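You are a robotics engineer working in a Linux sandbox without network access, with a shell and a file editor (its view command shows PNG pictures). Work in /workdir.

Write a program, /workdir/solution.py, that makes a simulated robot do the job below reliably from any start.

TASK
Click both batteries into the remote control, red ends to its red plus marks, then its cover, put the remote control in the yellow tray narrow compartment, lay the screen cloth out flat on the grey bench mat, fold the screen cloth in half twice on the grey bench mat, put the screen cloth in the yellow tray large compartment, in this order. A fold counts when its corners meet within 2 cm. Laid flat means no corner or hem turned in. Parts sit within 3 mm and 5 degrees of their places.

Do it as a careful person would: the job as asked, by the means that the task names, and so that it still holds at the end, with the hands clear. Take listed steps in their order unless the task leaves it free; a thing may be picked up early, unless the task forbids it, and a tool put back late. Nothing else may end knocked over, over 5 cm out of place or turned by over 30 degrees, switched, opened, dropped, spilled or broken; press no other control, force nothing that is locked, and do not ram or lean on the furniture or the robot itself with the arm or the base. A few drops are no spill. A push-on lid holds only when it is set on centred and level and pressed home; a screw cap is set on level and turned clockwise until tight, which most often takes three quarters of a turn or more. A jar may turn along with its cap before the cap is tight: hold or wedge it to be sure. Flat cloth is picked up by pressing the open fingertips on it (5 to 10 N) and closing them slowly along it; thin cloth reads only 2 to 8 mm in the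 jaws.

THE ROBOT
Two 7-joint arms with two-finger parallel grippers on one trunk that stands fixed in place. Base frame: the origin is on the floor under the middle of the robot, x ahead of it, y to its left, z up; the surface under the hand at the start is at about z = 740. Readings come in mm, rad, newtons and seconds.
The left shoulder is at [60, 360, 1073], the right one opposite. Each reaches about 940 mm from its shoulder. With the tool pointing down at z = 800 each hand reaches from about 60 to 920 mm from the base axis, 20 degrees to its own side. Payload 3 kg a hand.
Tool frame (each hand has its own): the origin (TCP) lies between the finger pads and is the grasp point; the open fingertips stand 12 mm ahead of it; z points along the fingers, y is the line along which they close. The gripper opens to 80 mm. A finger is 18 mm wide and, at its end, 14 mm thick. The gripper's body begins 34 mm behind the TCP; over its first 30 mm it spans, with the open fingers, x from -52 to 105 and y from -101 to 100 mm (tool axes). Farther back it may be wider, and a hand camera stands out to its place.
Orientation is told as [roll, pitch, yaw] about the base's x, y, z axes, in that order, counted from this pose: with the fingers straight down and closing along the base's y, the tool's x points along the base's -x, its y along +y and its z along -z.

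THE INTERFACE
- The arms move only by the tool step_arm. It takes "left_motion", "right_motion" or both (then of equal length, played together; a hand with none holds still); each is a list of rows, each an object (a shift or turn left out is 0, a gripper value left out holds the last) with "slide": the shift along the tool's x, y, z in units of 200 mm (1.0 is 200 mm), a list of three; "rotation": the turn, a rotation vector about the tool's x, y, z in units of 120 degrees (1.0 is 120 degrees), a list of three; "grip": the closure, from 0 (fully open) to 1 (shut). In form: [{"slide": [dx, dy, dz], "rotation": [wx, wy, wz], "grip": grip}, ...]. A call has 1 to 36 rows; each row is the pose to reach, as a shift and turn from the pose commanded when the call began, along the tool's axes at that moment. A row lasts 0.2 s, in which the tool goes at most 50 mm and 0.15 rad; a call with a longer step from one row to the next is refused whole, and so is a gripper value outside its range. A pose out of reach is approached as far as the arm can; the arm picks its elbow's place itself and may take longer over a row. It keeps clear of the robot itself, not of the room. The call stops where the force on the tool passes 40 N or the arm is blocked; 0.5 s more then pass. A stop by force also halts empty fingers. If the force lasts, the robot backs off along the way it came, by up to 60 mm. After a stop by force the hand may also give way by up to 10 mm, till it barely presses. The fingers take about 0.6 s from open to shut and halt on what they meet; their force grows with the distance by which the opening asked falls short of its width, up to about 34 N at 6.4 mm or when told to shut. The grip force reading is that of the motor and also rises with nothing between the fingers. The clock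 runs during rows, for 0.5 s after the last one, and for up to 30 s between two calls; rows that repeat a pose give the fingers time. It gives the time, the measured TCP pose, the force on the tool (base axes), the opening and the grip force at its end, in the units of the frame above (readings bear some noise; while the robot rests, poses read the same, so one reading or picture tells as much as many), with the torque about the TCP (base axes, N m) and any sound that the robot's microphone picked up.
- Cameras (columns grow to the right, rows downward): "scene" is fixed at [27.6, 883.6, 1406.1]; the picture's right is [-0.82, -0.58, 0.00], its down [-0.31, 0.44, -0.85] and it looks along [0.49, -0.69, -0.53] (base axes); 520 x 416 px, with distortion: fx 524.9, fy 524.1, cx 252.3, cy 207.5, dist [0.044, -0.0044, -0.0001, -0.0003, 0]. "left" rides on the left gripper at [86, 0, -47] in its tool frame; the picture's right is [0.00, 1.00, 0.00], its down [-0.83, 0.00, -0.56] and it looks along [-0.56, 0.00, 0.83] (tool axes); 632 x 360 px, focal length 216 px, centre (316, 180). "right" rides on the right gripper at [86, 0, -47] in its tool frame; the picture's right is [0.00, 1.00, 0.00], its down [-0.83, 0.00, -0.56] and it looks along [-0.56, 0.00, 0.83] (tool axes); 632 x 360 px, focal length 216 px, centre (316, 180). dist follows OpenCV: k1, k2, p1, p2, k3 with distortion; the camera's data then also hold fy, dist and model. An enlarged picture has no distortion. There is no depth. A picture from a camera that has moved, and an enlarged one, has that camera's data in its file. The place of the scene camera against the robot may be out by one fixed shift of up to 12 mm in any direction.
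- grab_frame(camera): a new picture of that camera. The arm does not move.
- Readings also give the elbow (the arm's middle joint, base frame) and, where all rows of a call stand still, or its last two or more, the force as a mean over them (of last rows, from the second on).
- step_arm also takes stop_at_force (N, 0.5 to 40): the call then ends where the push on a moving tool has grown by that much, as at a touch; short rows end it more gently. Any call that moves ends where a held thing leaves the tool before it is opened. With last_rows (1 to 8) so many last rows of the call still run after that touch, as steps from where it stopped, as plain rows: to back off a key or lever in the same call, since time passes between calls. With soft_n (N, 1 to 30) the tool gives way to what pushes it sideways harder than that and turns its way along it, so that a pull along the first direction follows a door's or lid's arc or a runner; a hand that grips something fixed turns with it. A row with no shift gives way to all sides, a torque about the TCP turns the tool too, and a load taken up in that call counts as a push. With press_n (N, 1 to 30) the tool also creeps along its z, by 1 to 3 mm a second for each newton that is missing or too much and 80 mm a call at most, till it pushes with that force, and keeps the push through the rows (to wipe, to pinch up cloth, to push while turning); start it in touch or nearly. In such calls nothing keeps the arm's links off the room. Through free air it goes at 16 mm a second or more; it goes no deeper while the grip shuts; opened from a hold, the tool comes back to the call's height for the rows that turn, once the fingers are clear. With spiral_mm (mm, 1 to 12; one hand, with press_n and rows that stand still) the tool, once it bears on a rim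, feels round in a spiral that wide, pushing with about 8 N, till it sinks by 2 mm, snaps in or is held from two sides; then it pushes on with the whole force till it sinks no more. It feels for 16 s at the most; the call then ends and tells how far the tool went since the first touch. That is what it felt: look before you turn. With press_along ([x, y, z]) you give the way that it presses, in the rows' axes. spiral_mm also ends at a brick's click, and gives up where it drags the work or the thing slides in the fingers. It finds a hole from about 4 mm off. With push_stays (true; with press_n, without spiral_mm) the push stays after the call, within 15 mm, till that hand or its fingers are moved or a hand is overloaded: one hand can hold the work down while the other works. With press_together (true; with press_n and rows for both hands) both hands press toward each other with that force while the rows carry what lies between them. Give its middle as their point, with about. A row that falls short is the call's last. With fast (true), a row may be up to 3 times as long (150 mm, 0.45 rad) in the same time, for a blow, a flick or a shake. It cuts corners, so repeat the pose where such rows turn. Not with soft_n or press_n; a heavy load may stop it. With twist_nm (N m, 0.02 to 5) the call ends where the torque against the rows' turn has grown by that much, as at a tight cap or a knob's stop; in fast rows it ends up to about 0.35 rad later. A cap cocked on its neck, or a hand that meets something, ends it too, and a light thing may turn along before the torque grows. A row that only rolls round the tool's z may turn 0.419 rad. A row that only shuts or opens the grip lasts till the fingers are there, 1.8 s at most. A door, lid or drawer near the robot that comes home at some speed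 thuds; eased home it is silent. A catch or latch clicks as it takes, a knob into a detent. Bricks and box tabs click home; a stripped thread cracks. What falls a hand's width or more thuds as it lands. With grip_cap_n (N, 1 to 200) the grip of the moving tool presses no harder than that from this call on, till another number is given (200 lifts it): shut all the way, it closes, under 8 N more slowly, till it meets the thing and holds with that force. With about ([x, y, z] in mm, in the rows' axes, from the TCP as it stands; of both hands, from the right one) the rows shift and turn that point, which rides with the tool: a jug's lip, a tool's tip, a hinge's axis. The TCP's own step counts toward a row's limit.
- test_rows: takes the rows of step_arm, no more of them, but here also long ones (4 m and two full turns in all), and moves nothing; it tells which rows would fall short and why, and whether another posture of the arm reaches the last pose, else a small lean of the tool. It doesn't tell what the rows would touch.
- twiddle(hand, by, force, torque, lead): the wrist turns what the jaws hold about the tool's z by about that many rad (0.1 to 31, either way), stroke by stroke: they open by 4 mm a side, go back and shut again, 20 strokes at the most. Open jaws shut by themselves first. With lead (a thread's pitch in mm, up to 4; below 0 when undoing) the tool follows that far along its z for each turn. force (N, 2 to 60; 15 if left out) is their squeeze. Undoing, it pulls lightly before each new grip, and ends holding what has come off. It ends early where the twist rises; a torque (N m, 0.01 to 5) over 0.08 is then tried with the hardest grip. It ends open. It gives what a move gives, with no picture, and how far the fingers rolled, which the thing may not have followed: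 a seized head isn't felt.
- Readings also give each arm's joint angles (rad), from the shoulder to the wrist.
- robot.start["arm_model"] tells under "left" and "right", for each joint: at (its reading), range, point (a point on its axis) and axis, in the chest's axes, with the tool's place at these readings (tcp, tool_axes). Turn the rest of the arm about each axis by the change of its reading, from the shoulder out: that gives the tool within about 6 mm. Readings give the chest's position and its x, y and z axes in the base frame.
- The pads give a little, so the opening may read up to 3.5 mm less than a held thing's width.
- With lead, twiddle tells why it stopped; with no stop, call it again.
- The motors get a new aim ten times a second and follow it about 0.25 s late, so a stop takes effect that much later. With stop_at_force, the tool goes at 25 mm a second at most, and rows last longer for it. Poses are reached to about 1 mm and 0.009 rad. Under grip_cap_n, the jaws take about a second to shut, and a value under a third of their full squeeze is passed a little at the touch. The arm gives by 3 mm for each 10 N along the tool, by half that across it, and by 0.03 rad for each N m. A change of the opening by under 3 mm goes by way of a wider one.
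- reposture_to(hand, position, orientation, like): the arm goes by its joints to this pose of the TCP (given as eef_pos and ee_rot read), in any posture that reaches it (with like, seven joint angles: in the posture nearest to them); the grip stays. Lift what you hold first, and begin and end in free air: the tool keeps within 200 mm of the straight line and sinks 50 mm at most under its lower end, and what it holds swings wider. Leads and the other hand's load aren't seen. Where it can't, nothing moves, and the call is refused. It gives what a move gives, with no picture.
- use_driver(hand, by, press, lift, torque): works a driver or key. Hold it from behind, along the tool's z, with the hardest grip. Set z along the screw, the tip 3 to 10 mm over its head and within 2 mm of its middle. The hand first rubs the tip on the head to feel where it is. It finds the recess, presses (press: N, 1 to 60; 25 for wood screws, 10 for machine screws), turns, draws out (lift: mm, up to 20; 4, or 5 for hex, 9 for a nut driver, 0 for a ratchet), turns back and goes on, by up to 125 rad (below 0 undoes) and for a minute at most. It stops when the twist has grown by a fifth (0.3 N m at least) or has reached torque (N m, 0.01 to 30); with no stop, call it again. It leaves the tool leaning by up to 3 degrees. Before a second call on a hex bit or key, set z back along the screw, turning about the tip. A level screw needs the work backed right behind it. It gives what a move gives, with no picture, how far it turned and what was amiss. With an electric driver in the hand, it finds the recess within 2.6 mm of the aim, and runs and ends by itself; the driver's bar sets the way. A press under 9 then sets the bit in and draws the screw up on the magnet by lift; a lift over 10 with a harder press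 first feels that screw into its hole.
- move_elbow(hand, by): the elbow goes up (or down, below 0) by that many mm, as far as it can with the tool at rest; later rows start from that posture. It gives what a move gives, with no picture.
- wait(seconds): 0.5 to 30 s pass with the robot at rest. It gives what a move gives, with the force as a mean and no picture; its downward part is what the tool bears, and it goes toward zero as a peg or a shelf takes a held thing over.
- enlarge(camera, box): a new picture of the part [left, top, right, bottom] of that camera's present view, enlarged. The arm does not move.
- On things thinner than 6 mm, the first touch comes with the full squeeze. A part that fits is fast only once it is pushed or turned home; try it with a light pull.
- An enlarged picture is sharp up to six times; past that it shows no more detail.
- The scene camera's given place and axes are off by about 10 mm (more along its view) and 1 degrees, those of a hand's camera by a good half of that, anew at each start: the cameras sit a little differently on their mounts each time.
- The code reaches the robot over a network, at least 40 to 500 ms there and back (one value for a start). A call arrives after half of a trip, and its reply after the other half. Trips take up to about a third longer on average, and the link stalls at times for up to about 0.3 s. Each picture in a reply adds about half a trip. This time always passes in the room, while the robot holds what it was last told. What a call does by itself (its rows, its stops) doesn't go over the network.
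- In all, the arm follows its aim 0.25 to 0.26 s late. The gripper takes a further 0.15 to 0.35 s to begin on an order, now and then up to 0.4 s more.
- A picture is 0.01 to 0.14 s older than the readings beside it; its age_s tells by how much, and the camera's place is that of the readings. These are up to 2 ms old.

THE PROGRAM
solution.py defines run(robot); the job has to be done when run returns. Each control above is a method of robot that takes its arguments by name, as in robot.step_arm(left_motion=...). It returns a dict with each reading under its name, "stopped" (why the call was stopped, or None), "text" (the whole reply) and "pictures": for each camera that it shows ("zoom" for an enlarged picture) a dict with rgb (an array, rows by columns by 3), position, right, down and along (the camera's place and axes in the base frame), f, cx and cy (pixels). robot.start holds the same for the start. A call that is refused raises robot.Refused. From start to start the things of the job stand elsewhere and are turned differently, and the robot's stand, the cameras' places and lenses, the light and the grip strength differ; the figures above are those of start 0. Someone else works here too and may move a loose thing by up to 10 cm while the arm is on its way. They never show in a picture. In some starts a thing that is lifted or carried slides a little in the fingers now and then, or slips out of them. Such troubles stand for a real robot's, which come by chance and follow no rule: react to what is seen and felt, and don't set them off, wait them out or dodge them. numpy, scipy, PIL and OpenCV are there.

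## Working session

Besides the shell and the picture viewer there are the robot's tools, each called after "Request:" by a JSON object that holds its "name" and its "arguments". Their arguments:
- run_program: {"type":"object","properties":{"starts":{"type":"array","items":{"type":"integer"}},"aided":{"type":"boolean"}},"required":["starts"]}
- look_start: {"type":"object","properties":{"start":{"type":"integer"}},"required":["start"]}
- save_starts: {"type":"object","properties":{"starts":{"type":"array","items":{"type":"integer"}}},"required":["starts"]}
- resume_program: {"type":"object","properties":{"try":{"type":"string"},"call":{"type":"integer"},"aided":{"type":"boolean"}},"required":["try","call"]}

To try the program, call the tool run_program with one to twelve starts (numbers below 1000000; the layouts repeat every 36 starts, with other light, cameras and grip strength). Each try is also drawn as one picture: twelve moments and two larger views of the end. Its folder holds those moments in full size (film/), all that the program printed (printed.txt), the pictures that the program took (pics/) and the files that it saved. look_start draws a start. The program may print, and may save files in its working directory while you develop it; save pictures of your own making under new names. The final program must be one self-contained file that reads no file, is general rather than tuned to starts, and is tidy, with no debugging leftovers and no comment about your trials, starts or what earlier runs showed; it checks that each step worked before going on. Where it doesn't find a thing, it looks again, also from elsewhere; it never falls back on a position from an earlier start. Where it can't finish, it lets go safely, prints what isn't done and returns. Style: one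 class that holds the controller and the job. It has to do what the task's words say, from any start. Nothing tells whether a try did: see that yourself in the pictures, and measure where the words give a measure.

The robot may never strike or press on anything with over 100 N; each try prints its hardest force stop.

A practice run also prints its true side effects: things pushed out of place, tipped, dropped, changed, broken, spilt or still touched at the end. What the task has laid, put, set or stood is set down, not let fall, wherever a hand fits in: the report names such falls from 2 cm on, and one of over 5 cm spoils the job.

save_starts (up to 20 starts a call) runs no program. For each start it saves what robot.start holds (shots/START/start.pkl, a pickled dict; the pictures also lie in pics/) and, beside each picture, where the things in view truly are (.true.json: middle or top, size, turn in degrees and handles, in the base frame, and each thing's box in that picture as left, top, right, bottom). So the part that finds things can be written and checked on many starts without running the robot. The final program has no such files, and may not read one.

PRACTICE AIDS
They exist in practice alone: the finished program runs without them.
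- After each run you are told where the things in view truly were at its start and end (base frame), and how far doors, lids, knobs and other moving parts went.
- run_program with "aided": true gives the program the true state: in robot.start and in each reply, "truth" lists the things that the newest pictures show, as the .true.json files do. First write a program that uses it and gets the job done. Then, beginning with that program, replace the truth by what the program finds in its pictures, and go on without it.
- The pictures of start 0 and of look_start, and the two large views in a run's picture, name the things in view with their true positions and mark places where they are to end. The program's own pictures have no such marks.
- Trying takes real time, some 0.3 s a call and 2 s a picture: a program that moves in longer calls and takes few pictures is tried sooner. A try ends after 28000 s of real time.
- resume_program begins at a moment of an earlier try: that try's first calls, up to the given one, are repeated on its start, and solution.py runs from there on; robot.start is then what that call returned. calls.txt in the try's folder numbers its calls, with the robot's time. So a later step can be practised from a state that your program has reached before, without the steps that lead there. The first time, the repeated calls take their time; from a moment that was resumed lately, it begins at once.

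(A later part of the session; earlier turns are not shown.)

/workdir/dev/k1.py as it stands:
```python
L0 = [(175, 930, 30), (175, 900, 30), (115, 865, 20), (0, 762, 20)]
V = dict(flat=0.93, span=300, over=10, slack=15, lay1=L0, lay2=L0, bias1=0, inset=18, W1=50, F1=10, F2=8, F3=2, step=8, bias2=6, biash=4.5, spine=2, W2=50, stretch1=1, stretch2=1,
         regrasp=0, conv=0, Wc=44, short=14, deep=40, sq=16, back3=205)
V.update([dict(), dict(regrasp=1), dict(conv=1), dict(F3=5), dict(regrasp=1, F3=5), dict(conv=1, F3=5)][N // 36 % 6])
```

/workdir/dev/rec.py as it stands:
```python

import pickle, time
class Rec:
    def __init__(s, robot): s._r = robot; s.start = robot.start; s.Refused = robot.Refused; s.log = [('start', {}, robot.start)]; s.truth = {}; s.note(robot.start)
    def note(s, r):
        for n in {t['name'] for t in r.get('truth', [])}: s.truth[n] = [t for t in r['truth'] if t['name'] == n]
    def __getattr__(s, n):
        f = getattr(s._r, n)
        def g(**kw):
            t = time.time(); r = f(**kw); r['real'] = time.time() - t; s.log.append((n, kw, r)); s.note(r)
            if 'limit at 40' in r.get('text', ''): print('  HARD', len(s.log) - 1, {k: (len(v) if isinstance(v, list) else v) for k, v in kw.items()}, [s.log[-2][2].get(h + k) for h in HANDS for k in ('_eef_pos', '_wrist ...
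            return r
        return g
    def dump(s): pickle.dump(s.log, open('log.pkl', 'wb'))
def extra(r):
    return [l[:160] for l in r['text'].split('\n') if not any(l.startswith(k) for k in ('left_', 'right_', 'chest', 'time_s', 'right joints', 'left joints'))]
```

View /workdir/v/a.png

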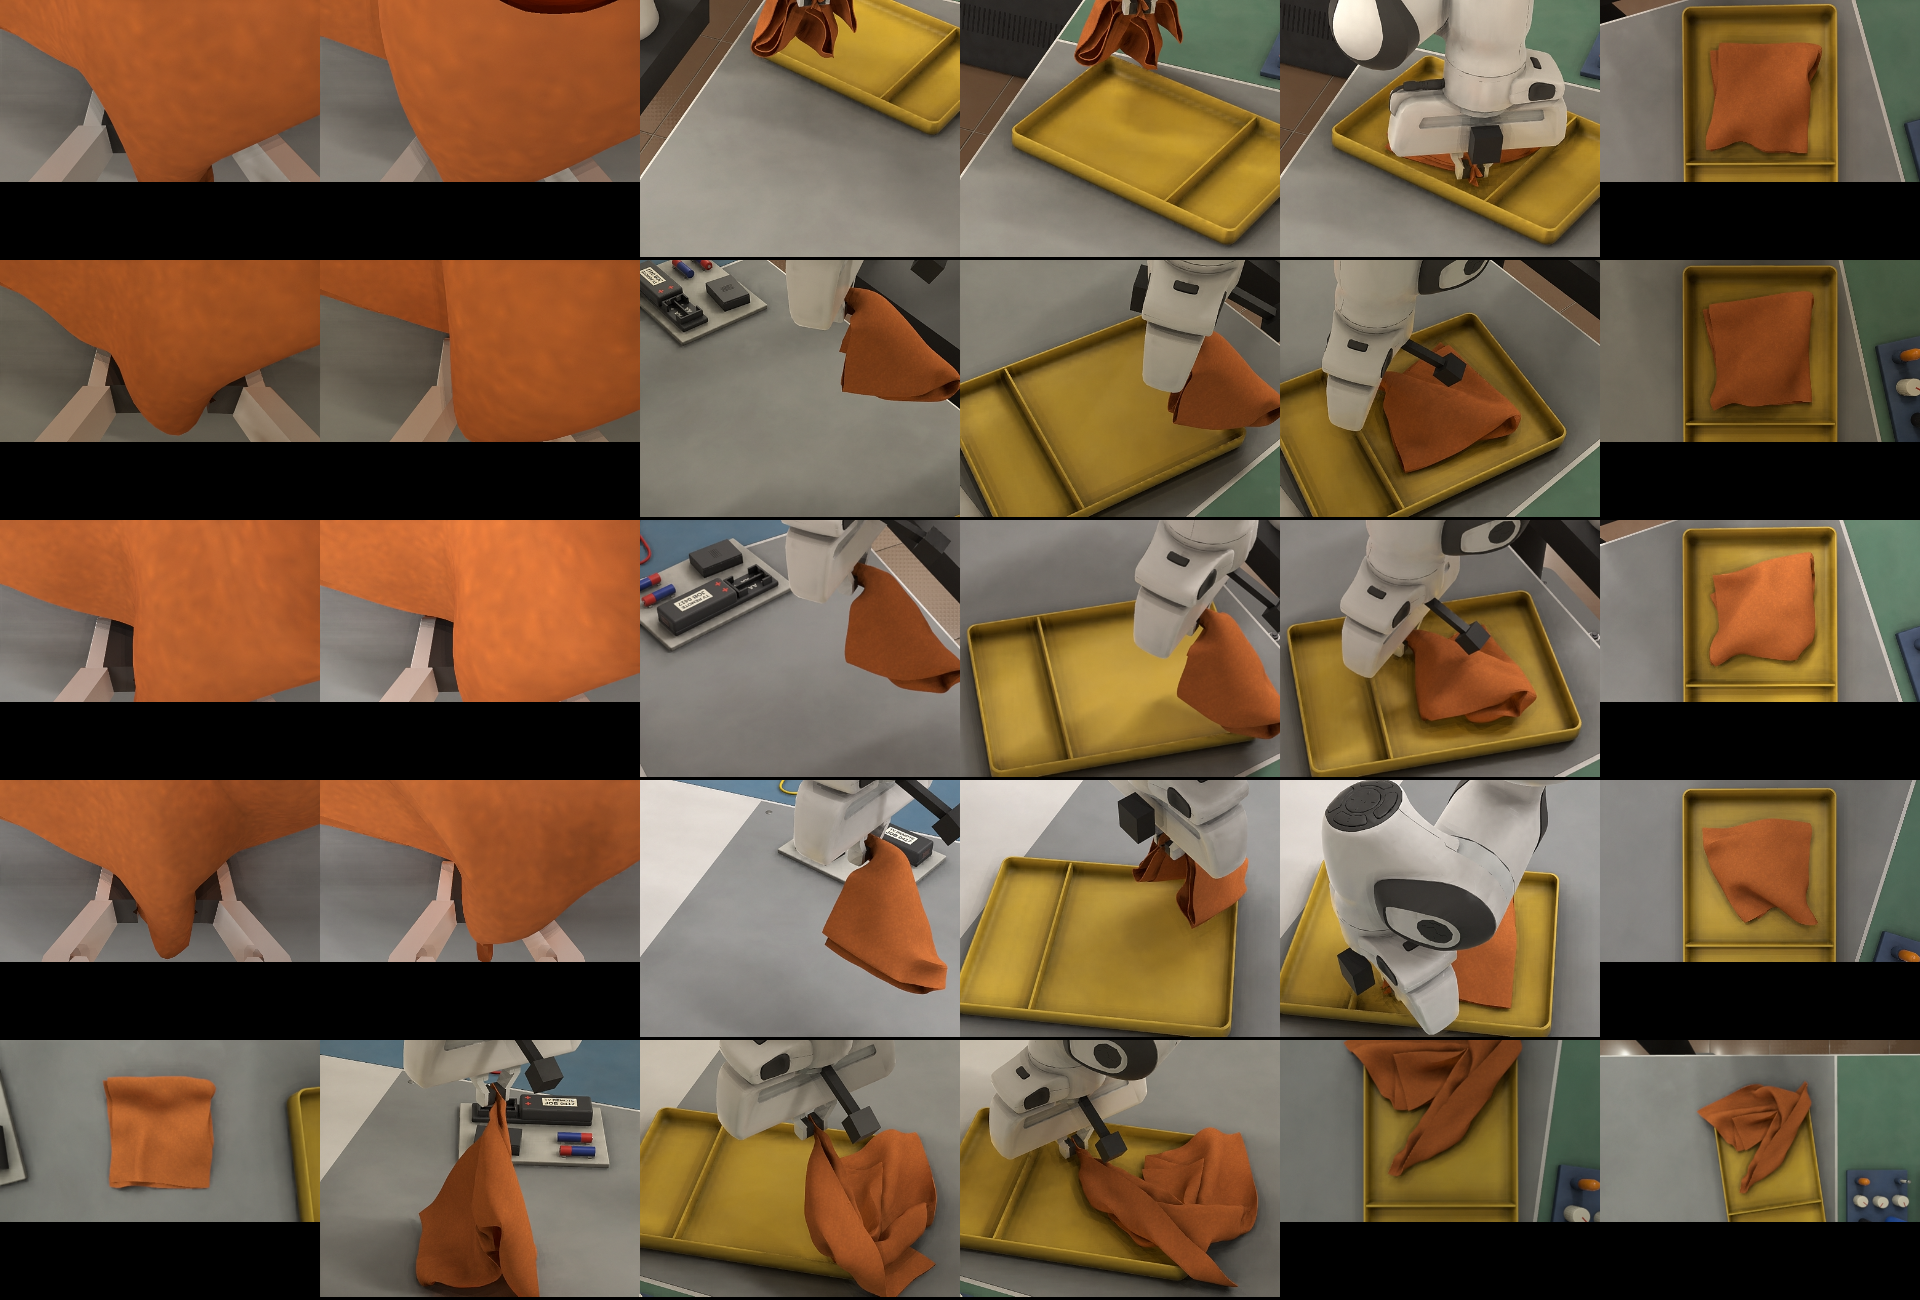

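```bash
cd /workdir; wc -l src/*.py dev/k1.py dev/kk.py; cat dev/build.sh
```

```text
  174 src/a_head.py
  197 src/b_motion.py
  174 src/c_see.py
  241 src/d_remote.py
  247 src/e_cloth.py
    4 dev/k1.py
   29 dev/kk.py
 1066 total
#!/bin/bash
# build.sh tN : experiment build; all prints go to log.txt, only lines starting with '!' are printed
cd /workdir; { cat src/*.py dev/rec.py dev/cx.py; cat <<'P'
import builtins, os
def print(*a, **k):
    s = ' '.join(str(x) for x in a); open('log.txt', 'a').write(s + '\n')
    if s.startswith(('!', 'DONE', 'NOT DONE', 'real')): builtins.print(s)
N = int(os.getcwd().split('start')[-1].split('/')[0]) if 'start' in os.getcwd() else 0
P
for f in "$@"; do cat dev/$f.py; done; } > solution.py; python3 -m py_compile solution.py
```

```bash
cd /workdir; cat src/a_head.py src/b_motion.py
```

```text
"""Fits batteries and cover to a remote control, folds a screen cloth, and puts both in the tray.

Lengths are in mm and angles in rad. A pose is [x, y, z, roll, pitch, yaw] in the base frame.
"""
from types import SimpleNamespace

import cv2
import numpy as np
from scipy.ndimage import map_coordinates
from scipy.optimize import least_squares
from scipy.spatial.transform import Rotation

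HANDS = ("left", "right")
SHOULDER = {"left": np.array([60.0, 360.0, 1073.0]), "right": np.array([60.0, -360.0, 1073.0])}
YAW_MIDDLE = {"left": -0.785, "right": 0.785}  # middle of the wrist's range, from the arm's heading
YAW_SPAN = 2.86
TOOL_DOWN = np.diag([-1.0, 1.0, -1.0])
CAMERA_PLACE = np.array([85.6, 0.0, -47.0])
CAMERA_AXES = np.array([[0.0, 1.0, 0.0], [-0.8277, 0.0, -0.5612], [-0.5612, 0.0, 0.8277]]).T
CAMERA_SIZE = np.array([632, 360])
CAMERA_FOCAL = 215.9
NADIR = 0.596  # the pitch at which a hand's camera looks straight down
TIP = 12.0  # from the grasp point to the fingertips
GIVE = 0.3  # mm for each newton along the tool
TABLE = 740.0
CLEAR = 830.0  # a height of the grasp point from which the fingers clear everything on the mat
PARK = {"left": [430.0, 430.0, 1000.0, 0, 0, 0], "right": [430.0, -430.0, 1000.0, 0, 0, 0]}
REACH = (300.0, 785.0)  # from the shoulder, with the fingers down

COLOURS = {"red": (-20, 12, 0.35), "orange": (13, 33, 0.45), "yellow": (36, 56, 0.45), "blue": (218, 255, 0.3)}
MAT_SIZE = np.array([448.0, 899.0])
BOARD_SIZE = np.array([210.0, 156.0])
BOARD_TOP = TABLE + 8
REMOTE_SIZE = np.array([175.0, 46.0, 27.0])
LABEL_SIZE = np.array([50.0, 22.0])
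LABEL_PLACE = np.array([39.5, 0.0])
PLUS_PLACES = np.array([[-6.2, 10.1], [-6.2, -7.7]])
BAY = np.array([-51.0, 0.2])
SLOTS = BAY + np.array([[0.2, 8.8], [0.2, -8.8]])
SEATED = 16.0  # height of a seated battery's axis over the remote's underside
COVER_SIZE = np.array([63.4, 44.4, 18.0])
BATTERY_SIZE = np.array([49.5, 13.3])
BATTERY_RADIUS = 7.0
TRAY_SIZE = np.array([310.0, 215.0])
TRAY_RIM = TABLE + 25
TRAY_FLOOR = TABLE + 4
NARROW, DIVIDER, LARGE = 109.0, 65.0, -44.0  # along the tray, from its middle
CLOTH_SIDE = 320.0
CLOTH_TOUCH = TABLE + TIP + 2  # height of the grasp point with the fingertips on the cloth
CORNERS = np.array([[1, 1], [1, -1], [-1, 1], [-1, -1]])  # far left, far right, near left, near right


def heading(angle):
    return np.array([np.cos(angle), np.sin(angle)])


def angle_of(vector):
    return float(np.arctan2(vector[1], vector[0]))


def wrap(angle, about=0.0, period=2 * np.pi):
    return (angle - about + period / 2) % period - period / 2 + about


def turn(points, angle):
    return np.asarray(points, float) @ np.array([heading(angle), heading(angle + np.pi / 2)])


def pose(xy, z, yaw=0.0, pitch=0.0, roll=0.0):
    return np.array([xy[0], xy[1], z, roll, pitch, yaw], float)


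def axes_of(tool):
    return Rotation.from_euler("xyz", tool[3:]).as_matrix() @ TOOL_DOWN


def raised(tool, by):
    return tool + [0, 0, by, 0, 0, 0]


def grid(half_x, half_y, step):
    return np.dstack(np.meshgrid(np.arange(-half_x, half_x + step / 2, step), np.arange(-half_y, half_y + step / 2, step)))


def tones_of(rgb):
    """Hue in degrees, saturation, brightness and redness, with the picture's greys made neutral."""
    some = rgb[::4, ::4].reshape(-1, 3) + 1.0
    greys = some[(some.min(1) > 0.7 * some.max(1)) & (some.max(1) > 80) & (some.max(1) < 240)]
    white = np.median(greys / greys.mean(1, keepdims=True), 0) if len(greys) > 200 else 1.0
    balanced = np.float32(rgb / (128 * white))
    hue, saturation, brightness = cv2.split(cv2.cvtColor(balanced, cv2.COLOR_RGB2HSV))
    return SimpleNamespace(hue=wrap(hue, 150, 360), saturation=saturation, brightness=brightness,
                           redness=np.maximum(balanced[..., 0] - balanced[..., 1:].max(-1) - 0.05, 0))


def coloured(view, colour):
    low, high, least = COLOURS[colour]
    tones = view.tones
    return (tones.hue > low) & (tones.hue < high) & (tones.saturation > least) & (tones.brightness > 0.15)


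def rim_of(size, step):
    """Points round a rectangle, and the outward way at each."""
    points, normals = [], []
    for quarter in range(4):
        out, along = np.roll(size, quarter) / 2
        spread = np.linspace(-0.96 * along, 0.96 * along, int(2 * along / step) + 1)
        points += list(turn(np.c_[np.full_like(spread, out), spread], quarter * np.pi / 2))
        normals += [heading(quarter * np.pi / 2)] * len(spread)
    return np.array(points), np.array(normals)


def box(centre, yaw, z, size=None):
    return SimpleNamespace(centre=np.array(centre, float)[..., :2], yaw=yaw, z=z, size=size)


def gap_to(thing, points):
    """How far the points lie outside the thing's rectangle; below zero inside it."""
    over = np.abs(turn(points - thing.centre, -thing.yaw)) - thing.size / 2
    return np.linalg.norm(np.maximum(over, 0), axis=-1) + np.minimum(over.max(-1), 0)


def corners_of(thing):
    return thing.centre + turn(CORNERS * thing.size / 2, thing.yaw)


def gap_between(thing, other):
    """How far two rectangles are apart at the least; the first may have many centres."""
    gaps = []
    for angle in (thing.yaw, thing.yaw + np.pi / 2, other.yaw, other.yaw + np.pi / 2):
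        spans = [np.abs(heading(angle - each.yaw)) @ each.size / 2 for each in (thing, other)]
        gaps.append(np.abs((thing.centre - other.centre) @ heading(angle)) - sum(spans))
    return np.max(gaps, 0)


def margin_within(thing, other):
    """How far a rectangle, which may have many centres, lies inside another."""
    span = np.abs(turn(CORNERS * thing.size / 2, thing.yaw - other.yaw)).max(0)
    return (other.size / 2 - span - np.abs(turn(thing.centre - other.centre, -other.yaw))).min(-1)


def tips_of(patch, yaw):
    """The outline's outermost points along the diagonals of a square with that yaw."""
    return patch.outline[(turn(CORNERS, yaw) @ patch.outline.T).argmax(1)].astype(float)


def edge_of(patch, start, angle):
    """Where the line from `start` at that angle leaves the outline."""
    along, across = turn(patch.outline - start, -angle).T
    near = np.abs(across) < 9
    return start + heading(angle) * np.median(along[near & (along > along[near].max() - 8)])


def box_round(outline):
    """The rectangle whose sides fit the outline best; its yaw is that of its length."""
    centre, size, degrees = cv2.minAreaRect(np.float32(outline))
    half = np.array(sorted(size, reverse=True)) / 2
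    yaw = np.radians(degrees) + np.pi / 2 * (size[0] < size[1])
    for limit in (0.25, 0.12, 0.06):
        local = turn(outline - centre, -yaw)
        side = (np.abs(local) - half).argmax(1)
        out, along = np.take_along_axis(local, np.c_[side, 1 - side], 1).T
        near = (np.abs(np.abs(out) - half[side]) < 0.5 + limit * half[1]) & (np.abs(along) < 0.9 * half[1 - side])
        terms = np.c_[side == 0, side == 1, np.sign(out) * (side == 0), np.sign(out) * (side == 1), along * (2 * side - 1)]
        gaps = out - np.sign(out) * half[side]
        change = np.linalg.solve(terms[near].T @ terms[near] + 1e-3 * np.eye(5), terms[near].T @ gaps[near])
        centre, half, yaw = centre + turn(change[:2], yaw), half + change[2:4], yaw + change[4]
    return SimpleNamespace(centre=centre, size=2 * half, yaw=yaw, outline=outline, area=cv2.contourArea(np.float32(outline)))


class Unfinished(Exception):
    """A step of the job could not be done."""


class Job:
    """The controller and the job."""

    def __init__(self, robot):
        self.robot = robot
        self.reading = robot.start
        self.aim = {}
        for hand in HANDS:
            self.aim[hand] = np.r_[self.reading[hand + "_eef_pos"], self.reading[hand + "_ee_rot"]]
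            self.aim[hand][5] = self.wrist_yaw(hand, self.aim[hand], self.aim[hand][5])
        self.lens = {hand: np.zeros(6) for hand in HANDS}
        self.heard = ""
        self.mat = self.tray = self.board = self.remote = self.battery = self.cover = self.cloth = None

    # ---- moving ----

    @staticmethod
    def arm_heading(hand, xy):
        return angle_of(np.asarray(xy[:2]) - SHOULDER[hand][:2])

    def wrist_yaw(self, hand, xy, yaw, period=2 * np.pi):
        """The yaw, give or take whole periods, that is nearest the middle of the wrist's range."""
        return wrap(yaw, self.arm_heading(hand, xy) + YAW_MIDDLE[hand], period)

    def measured(self, hand):
        tool = np.r_[self.reading[hand + "_eef_pos"], self.reading[hand + "_ee_rot"]]
        tool[5] = wrap(tool[5], self.aim[hand][5])
        return tool

    def opening(self, hand):
        return self.reading[hand + "_opening"]

    def play(self, paths, openings=None, **options):
        """Runs each hand through its poses, a row each. Tells whether the last row was reached."""
        count = len(next(iter(paths.values())))
        done = 0
        while done < count:
            end = min(count, done + 36)
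            while end > done + 1 and any(np.abs(path[end - 1] - self.aim[hand])[3:].sum() > 2.0
                                         for hand, path in paths.items()):
                end -= 1
            motions = {}
            for hand, path in paths.items():
                axes = axes_of(self.aim[hand])
                rows = motions[hand + "_motion"] = []
                for index in range(done, end):
                    spin = Rotation.from_matrix(axes.T @ axes_of(path[index])).as_rotvec()
                    rows.append({"slide": list(axes.T @ (path[index] - self.aim[hand])[:3] / 200),
                                 "rotation": list(spin / np.radians(120))})
                    if openings is not None:
                        rows[-1]["grip"] = 1 - float(np.broadcast_to(openings, count)[index]) / 80
            self.reading = self.robot.step_arm(**motions, **options)
            self.heard += self.reading["text"].partition("heard:")[2].partition("\n")[0]
            strayed = self.reading["stopped"] or "out of reach" in self.reading["text"] or "press_n" in options
            for hand, path in paths.items():
                self.aim[hand] = np.array(path[end - 1])
                if strayed:
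                    self.aim[hand] = self.measured(hand)
                if "press_n" in options and not self.reading["stopped"]:
                    self.aim[hand][2] -= GIVE * self.reading[hand + "_wrist_force"][2]
            gaps = np.array([self.aim[hand] - path[end - 1] for hand, path in paths.items()])
            if "press_n" in options:
                gaps[:, 2] = 0
            if self.reading["stopped"] or (np.abs(gaps) > [4, 4, 4, 0.06, 0.06, 0.06]).any():
                return False
            done = end
        return True

    def move(self, targets, step=45.0, opening=None, **options):
        """Moves the hands in straight lines through their one or more target poses."""
        targets = {hand: np.atleast_2d(way) for hand, way in targets.items()}
        paths = {hand: [self.aim[hand]] for hand in targets}
        for index in range(len(next(iter(targets.values())))):
            legs = [way[index] - paths[hand][-1] for hand, way in targets.items()]
            rows = max(max(np.linalg.norm(leg[:3]) / step, np.abs(leg[3:]).sum() / 0.145, 1) for leg in legs)
            for hand, way in targets.items():
                paths[hand] += list(np.linspace(paths[hand][-1], way[index], int(np.ceil(rows)) + 1)[1:])
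        return self.play({hand: path[1:] for hand, path in paths.items()}, opening, **options)

    def jaws(self, hands, openings, **options):
        """Takes the jaws through these openings with the hands at rest."""
        openings = np.atleast_1d(openings)
        return self.play({hand: [self.aim[hand]] * len(openings) for hand in hands}, openings, **options)

    def travel(self, targets, opening=None, height=CLEAR):
        """Takes the hands up, across and down to their targets, and an idle hand out of the way."""
        idle = {hand: np.array(PARK[hand]) for hand in HANDS if hand not in targets}
        idle = {hand: park for hand, park in idle.items() if np.abs(park - self.aim[hand]).max() > 5}
        for group, width in ((idle, None), (targets, opening)):
            if not group:
                continue
            lifts = {hand: max(0, height - self.aim[hand][2]) for hand in group}
            if max(lifts.values()) > 1:
                self.move({hand: raised(self.aim[hand], lift) for hand, lift in lifts.items()})
            reached = self.move({hand: [raised(tool, max(0, height - tool[2])), tool] for hand, tool in group.items()},
                                opening=width)
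        return reached

    def reach_margin(self, hand, places):
        spans = np.linalg.norm(np.atleast_2d(places)[:, :2] - SHOULDER[hand][:2], axis=1)
        return min(spans.min() - REACH[0], REACH[1] - spans.max())

    def hand_for(self, place):
        """The hand to look at a place: the right one, unless the place is on the left or out of its reach."""
        return "right" if place[1] < 30 and self.reach_margin("right", place) > -60 else "left"

    def wrist_margin(self, hand, xy, yaw):
        return YAW_SPAN - abs(wrap(yaw - self.arm_heading(hand, xy) - YAW_MIDDLE[hand]))

    # ---- seeing ----

    @staticmethod
    def viewpoint(target, distance, yaw, pitch=NADIR):
        """The tool pose that puts the target in the middle of the hand's picture."""
        tool = pose(target, target[2], yaw, pitch)
        tool[:3] -= axes_of(tool) @ (CAMERA_AXES[:, 2] * distance + CAMERA_PLACE)
        return tool

    def camera(self, view, lens=None):
        """Place and axes of the camera that took the view."""
        lens = self.lens[view.hand] if lens is None else lens
        axes = axes_of(view.tool)
        mount = CAMERA_AXES @ Rotation.from_rotvec(lens[3:] / 200).as_matrix()
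        return view.tool[:3] + axes @ (CAMERA_PLACE + lens[:3]), axes @ mount

    def project(self, view, points, lens=None):
        place, axes = self.camera(view, lens)
        seen = (np.asarray(points, float) - place) @ axes
        return seen[..., :2] / np.maximum(seen[..., 2:], 1) * view.focal + view.centre

    def picture(self, hand, target=None, reach=None):
        """A view of all that the hand's camera sees, or an enlarged one of `reach` mm around the target."""
        view = SimpleNamespace(hand=hand, tool=self.measured(hand), focal=CAMERA_FOCAL, centre=CAMERA_SIZE / 2)
        if target is None:
            shot = self.robot.grab_frame(camera=hand)["pictures"][hand]
        else:
            place, axes = self.camera(view)
            half = np.clip(reach * view.focal / ((target - place) @ axes[:, 2]), 30, 178) * CAMERA_SIZE / CAMERA_SIZE[1]
            middle = np.clip(self.project(view, target), half, CAMERA_SIZE - half)
            box = [int(edge) for edge in (*(middle - half), *(middle + half))]
            shot = self.robot.enlarge(camera=hand, box=box)["pictures"]["zoom"]
        axes = np.array([shot["right"], shot["down"], shot["along"]]).T @ CAMERA_AXES.T
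        view.tool = np.r_[shot["position"] - axes @ CAMERA_PLACE, Rotation.from_matrix(axes @ TOOL_DOWN).as_euler("xyz")]
        view.rgb = np.asarray(shot["rgb"], np.uint8)
        view.focal, view.centre = shot["f"], np.array([shot["cx"], shot["cy"]]) - 0.5
        view.tones = tones_of(view.rgb)
        return view

    def rays(self, view, pixels, lens=None):
        place, axes = self.camera(view, lens)
        flat = (np.asarray(pixels, float) - view.centre) / view.focal
        ways = flat @ axes[:, :2].T + axes[:, 2]
        return place, ways / np.linalg.norm(ways, axis=-1, keepdims=True)

    def locate(self, view, pixels, z):
        """Where the pixels lie on the level plane at height z."""
        place, ways = self.rays(view, pixels)
        return (place + ways * (z - place[2]) / ways[..., 2:])[..., :2]

    def triangulate(self, views, pixels, seen, lens):
        """The points seen at pixels[view, point], and each view's misses, in mm at 200 mm from the camera."""
        places, ways = map(np.array, zip(*(self.rays(view, row, lens) for view, row in zip(views, pixels))))
        across = (np.eye(3) - ways[..., :, None] * ways[..., None, :]) * seen[..., None, None]
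        points = np.linalg.solve(across.sum(0) + 1e-9 * np.eye(3),
                                 np.einsum("vpij,vj->pi", across, places)[..., None])[..., 0]
        misses = [(self.project(view, points, lens) - row) * 200 / view.focal for view, row in zip(views, pixels)]
        return points, misses * seen[..., None]

    def fit_lens(self, views):
        """The camera's errors of mounting, from details matched between the views."""
        sift = cv2.SIFT_create(contrastThreshold=0.008, enable_precise_upscale=True)
        found = [sift.detectAndCompute(cv2.cvtColor(view.rgb, cv2.COLOR_RGB2GRAY), None) for view in views]
        if min(len(spots) for spots, _ in found) < 10:
            return None
        pixels = np.zeros((len(views), len(found[0][0]), 2))
        seen = np.zeros(pixels.shape[:2], bool)
        for index, (spots, looks) in enumerate(found):
            for best, second in cv2.BFMatcher().knnMatch(found[0][1], looks, k=2):
                if best.distance < 0.75 * second.distance:
                    pixels[index, best.queryIdx] = spots[best.trainIdx].pt
                    seen[index, best.queryIdx] = True
        lens = np.zeros(6)
        for limit in (9.0, 3.0, 1.0, 0.4):
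            used = seen.copy()
            for index in range(1, len(views)):
                pair = [0, index]
                points, misses = self.triangulate([views[0], views[index]], pixels[pair], seen[pair], lens)
                used[index] &= (np.linalg.norm(misses[0], axis=-1) < limit) & (np.abs(points[:, 2] - 765) < 60)
            used &= np.linalg.norm(self.triangulate(views, pixels, used, lens)[1], axis=-1).max(0) < 1.5 * limit
            if used[1:].sum(1).min() < 6:
                return None
            tracks = used.sum(0) > 1
            lens = least_squares(
                lambda guess: np.r_[self.triangulate(views, pixels[:, tracks], used[:, tracks], guess)[1].ravel(),
                                    0.03 * guess], lens, loss="soft_l1", f_scale=limit / 4).x
        self.debug = used.sum(1), self.triangulate(views, pixels[:, tracks], used[:, tracks], lens)[1][used[:, tracks]].std().round(3)
        return lens
```

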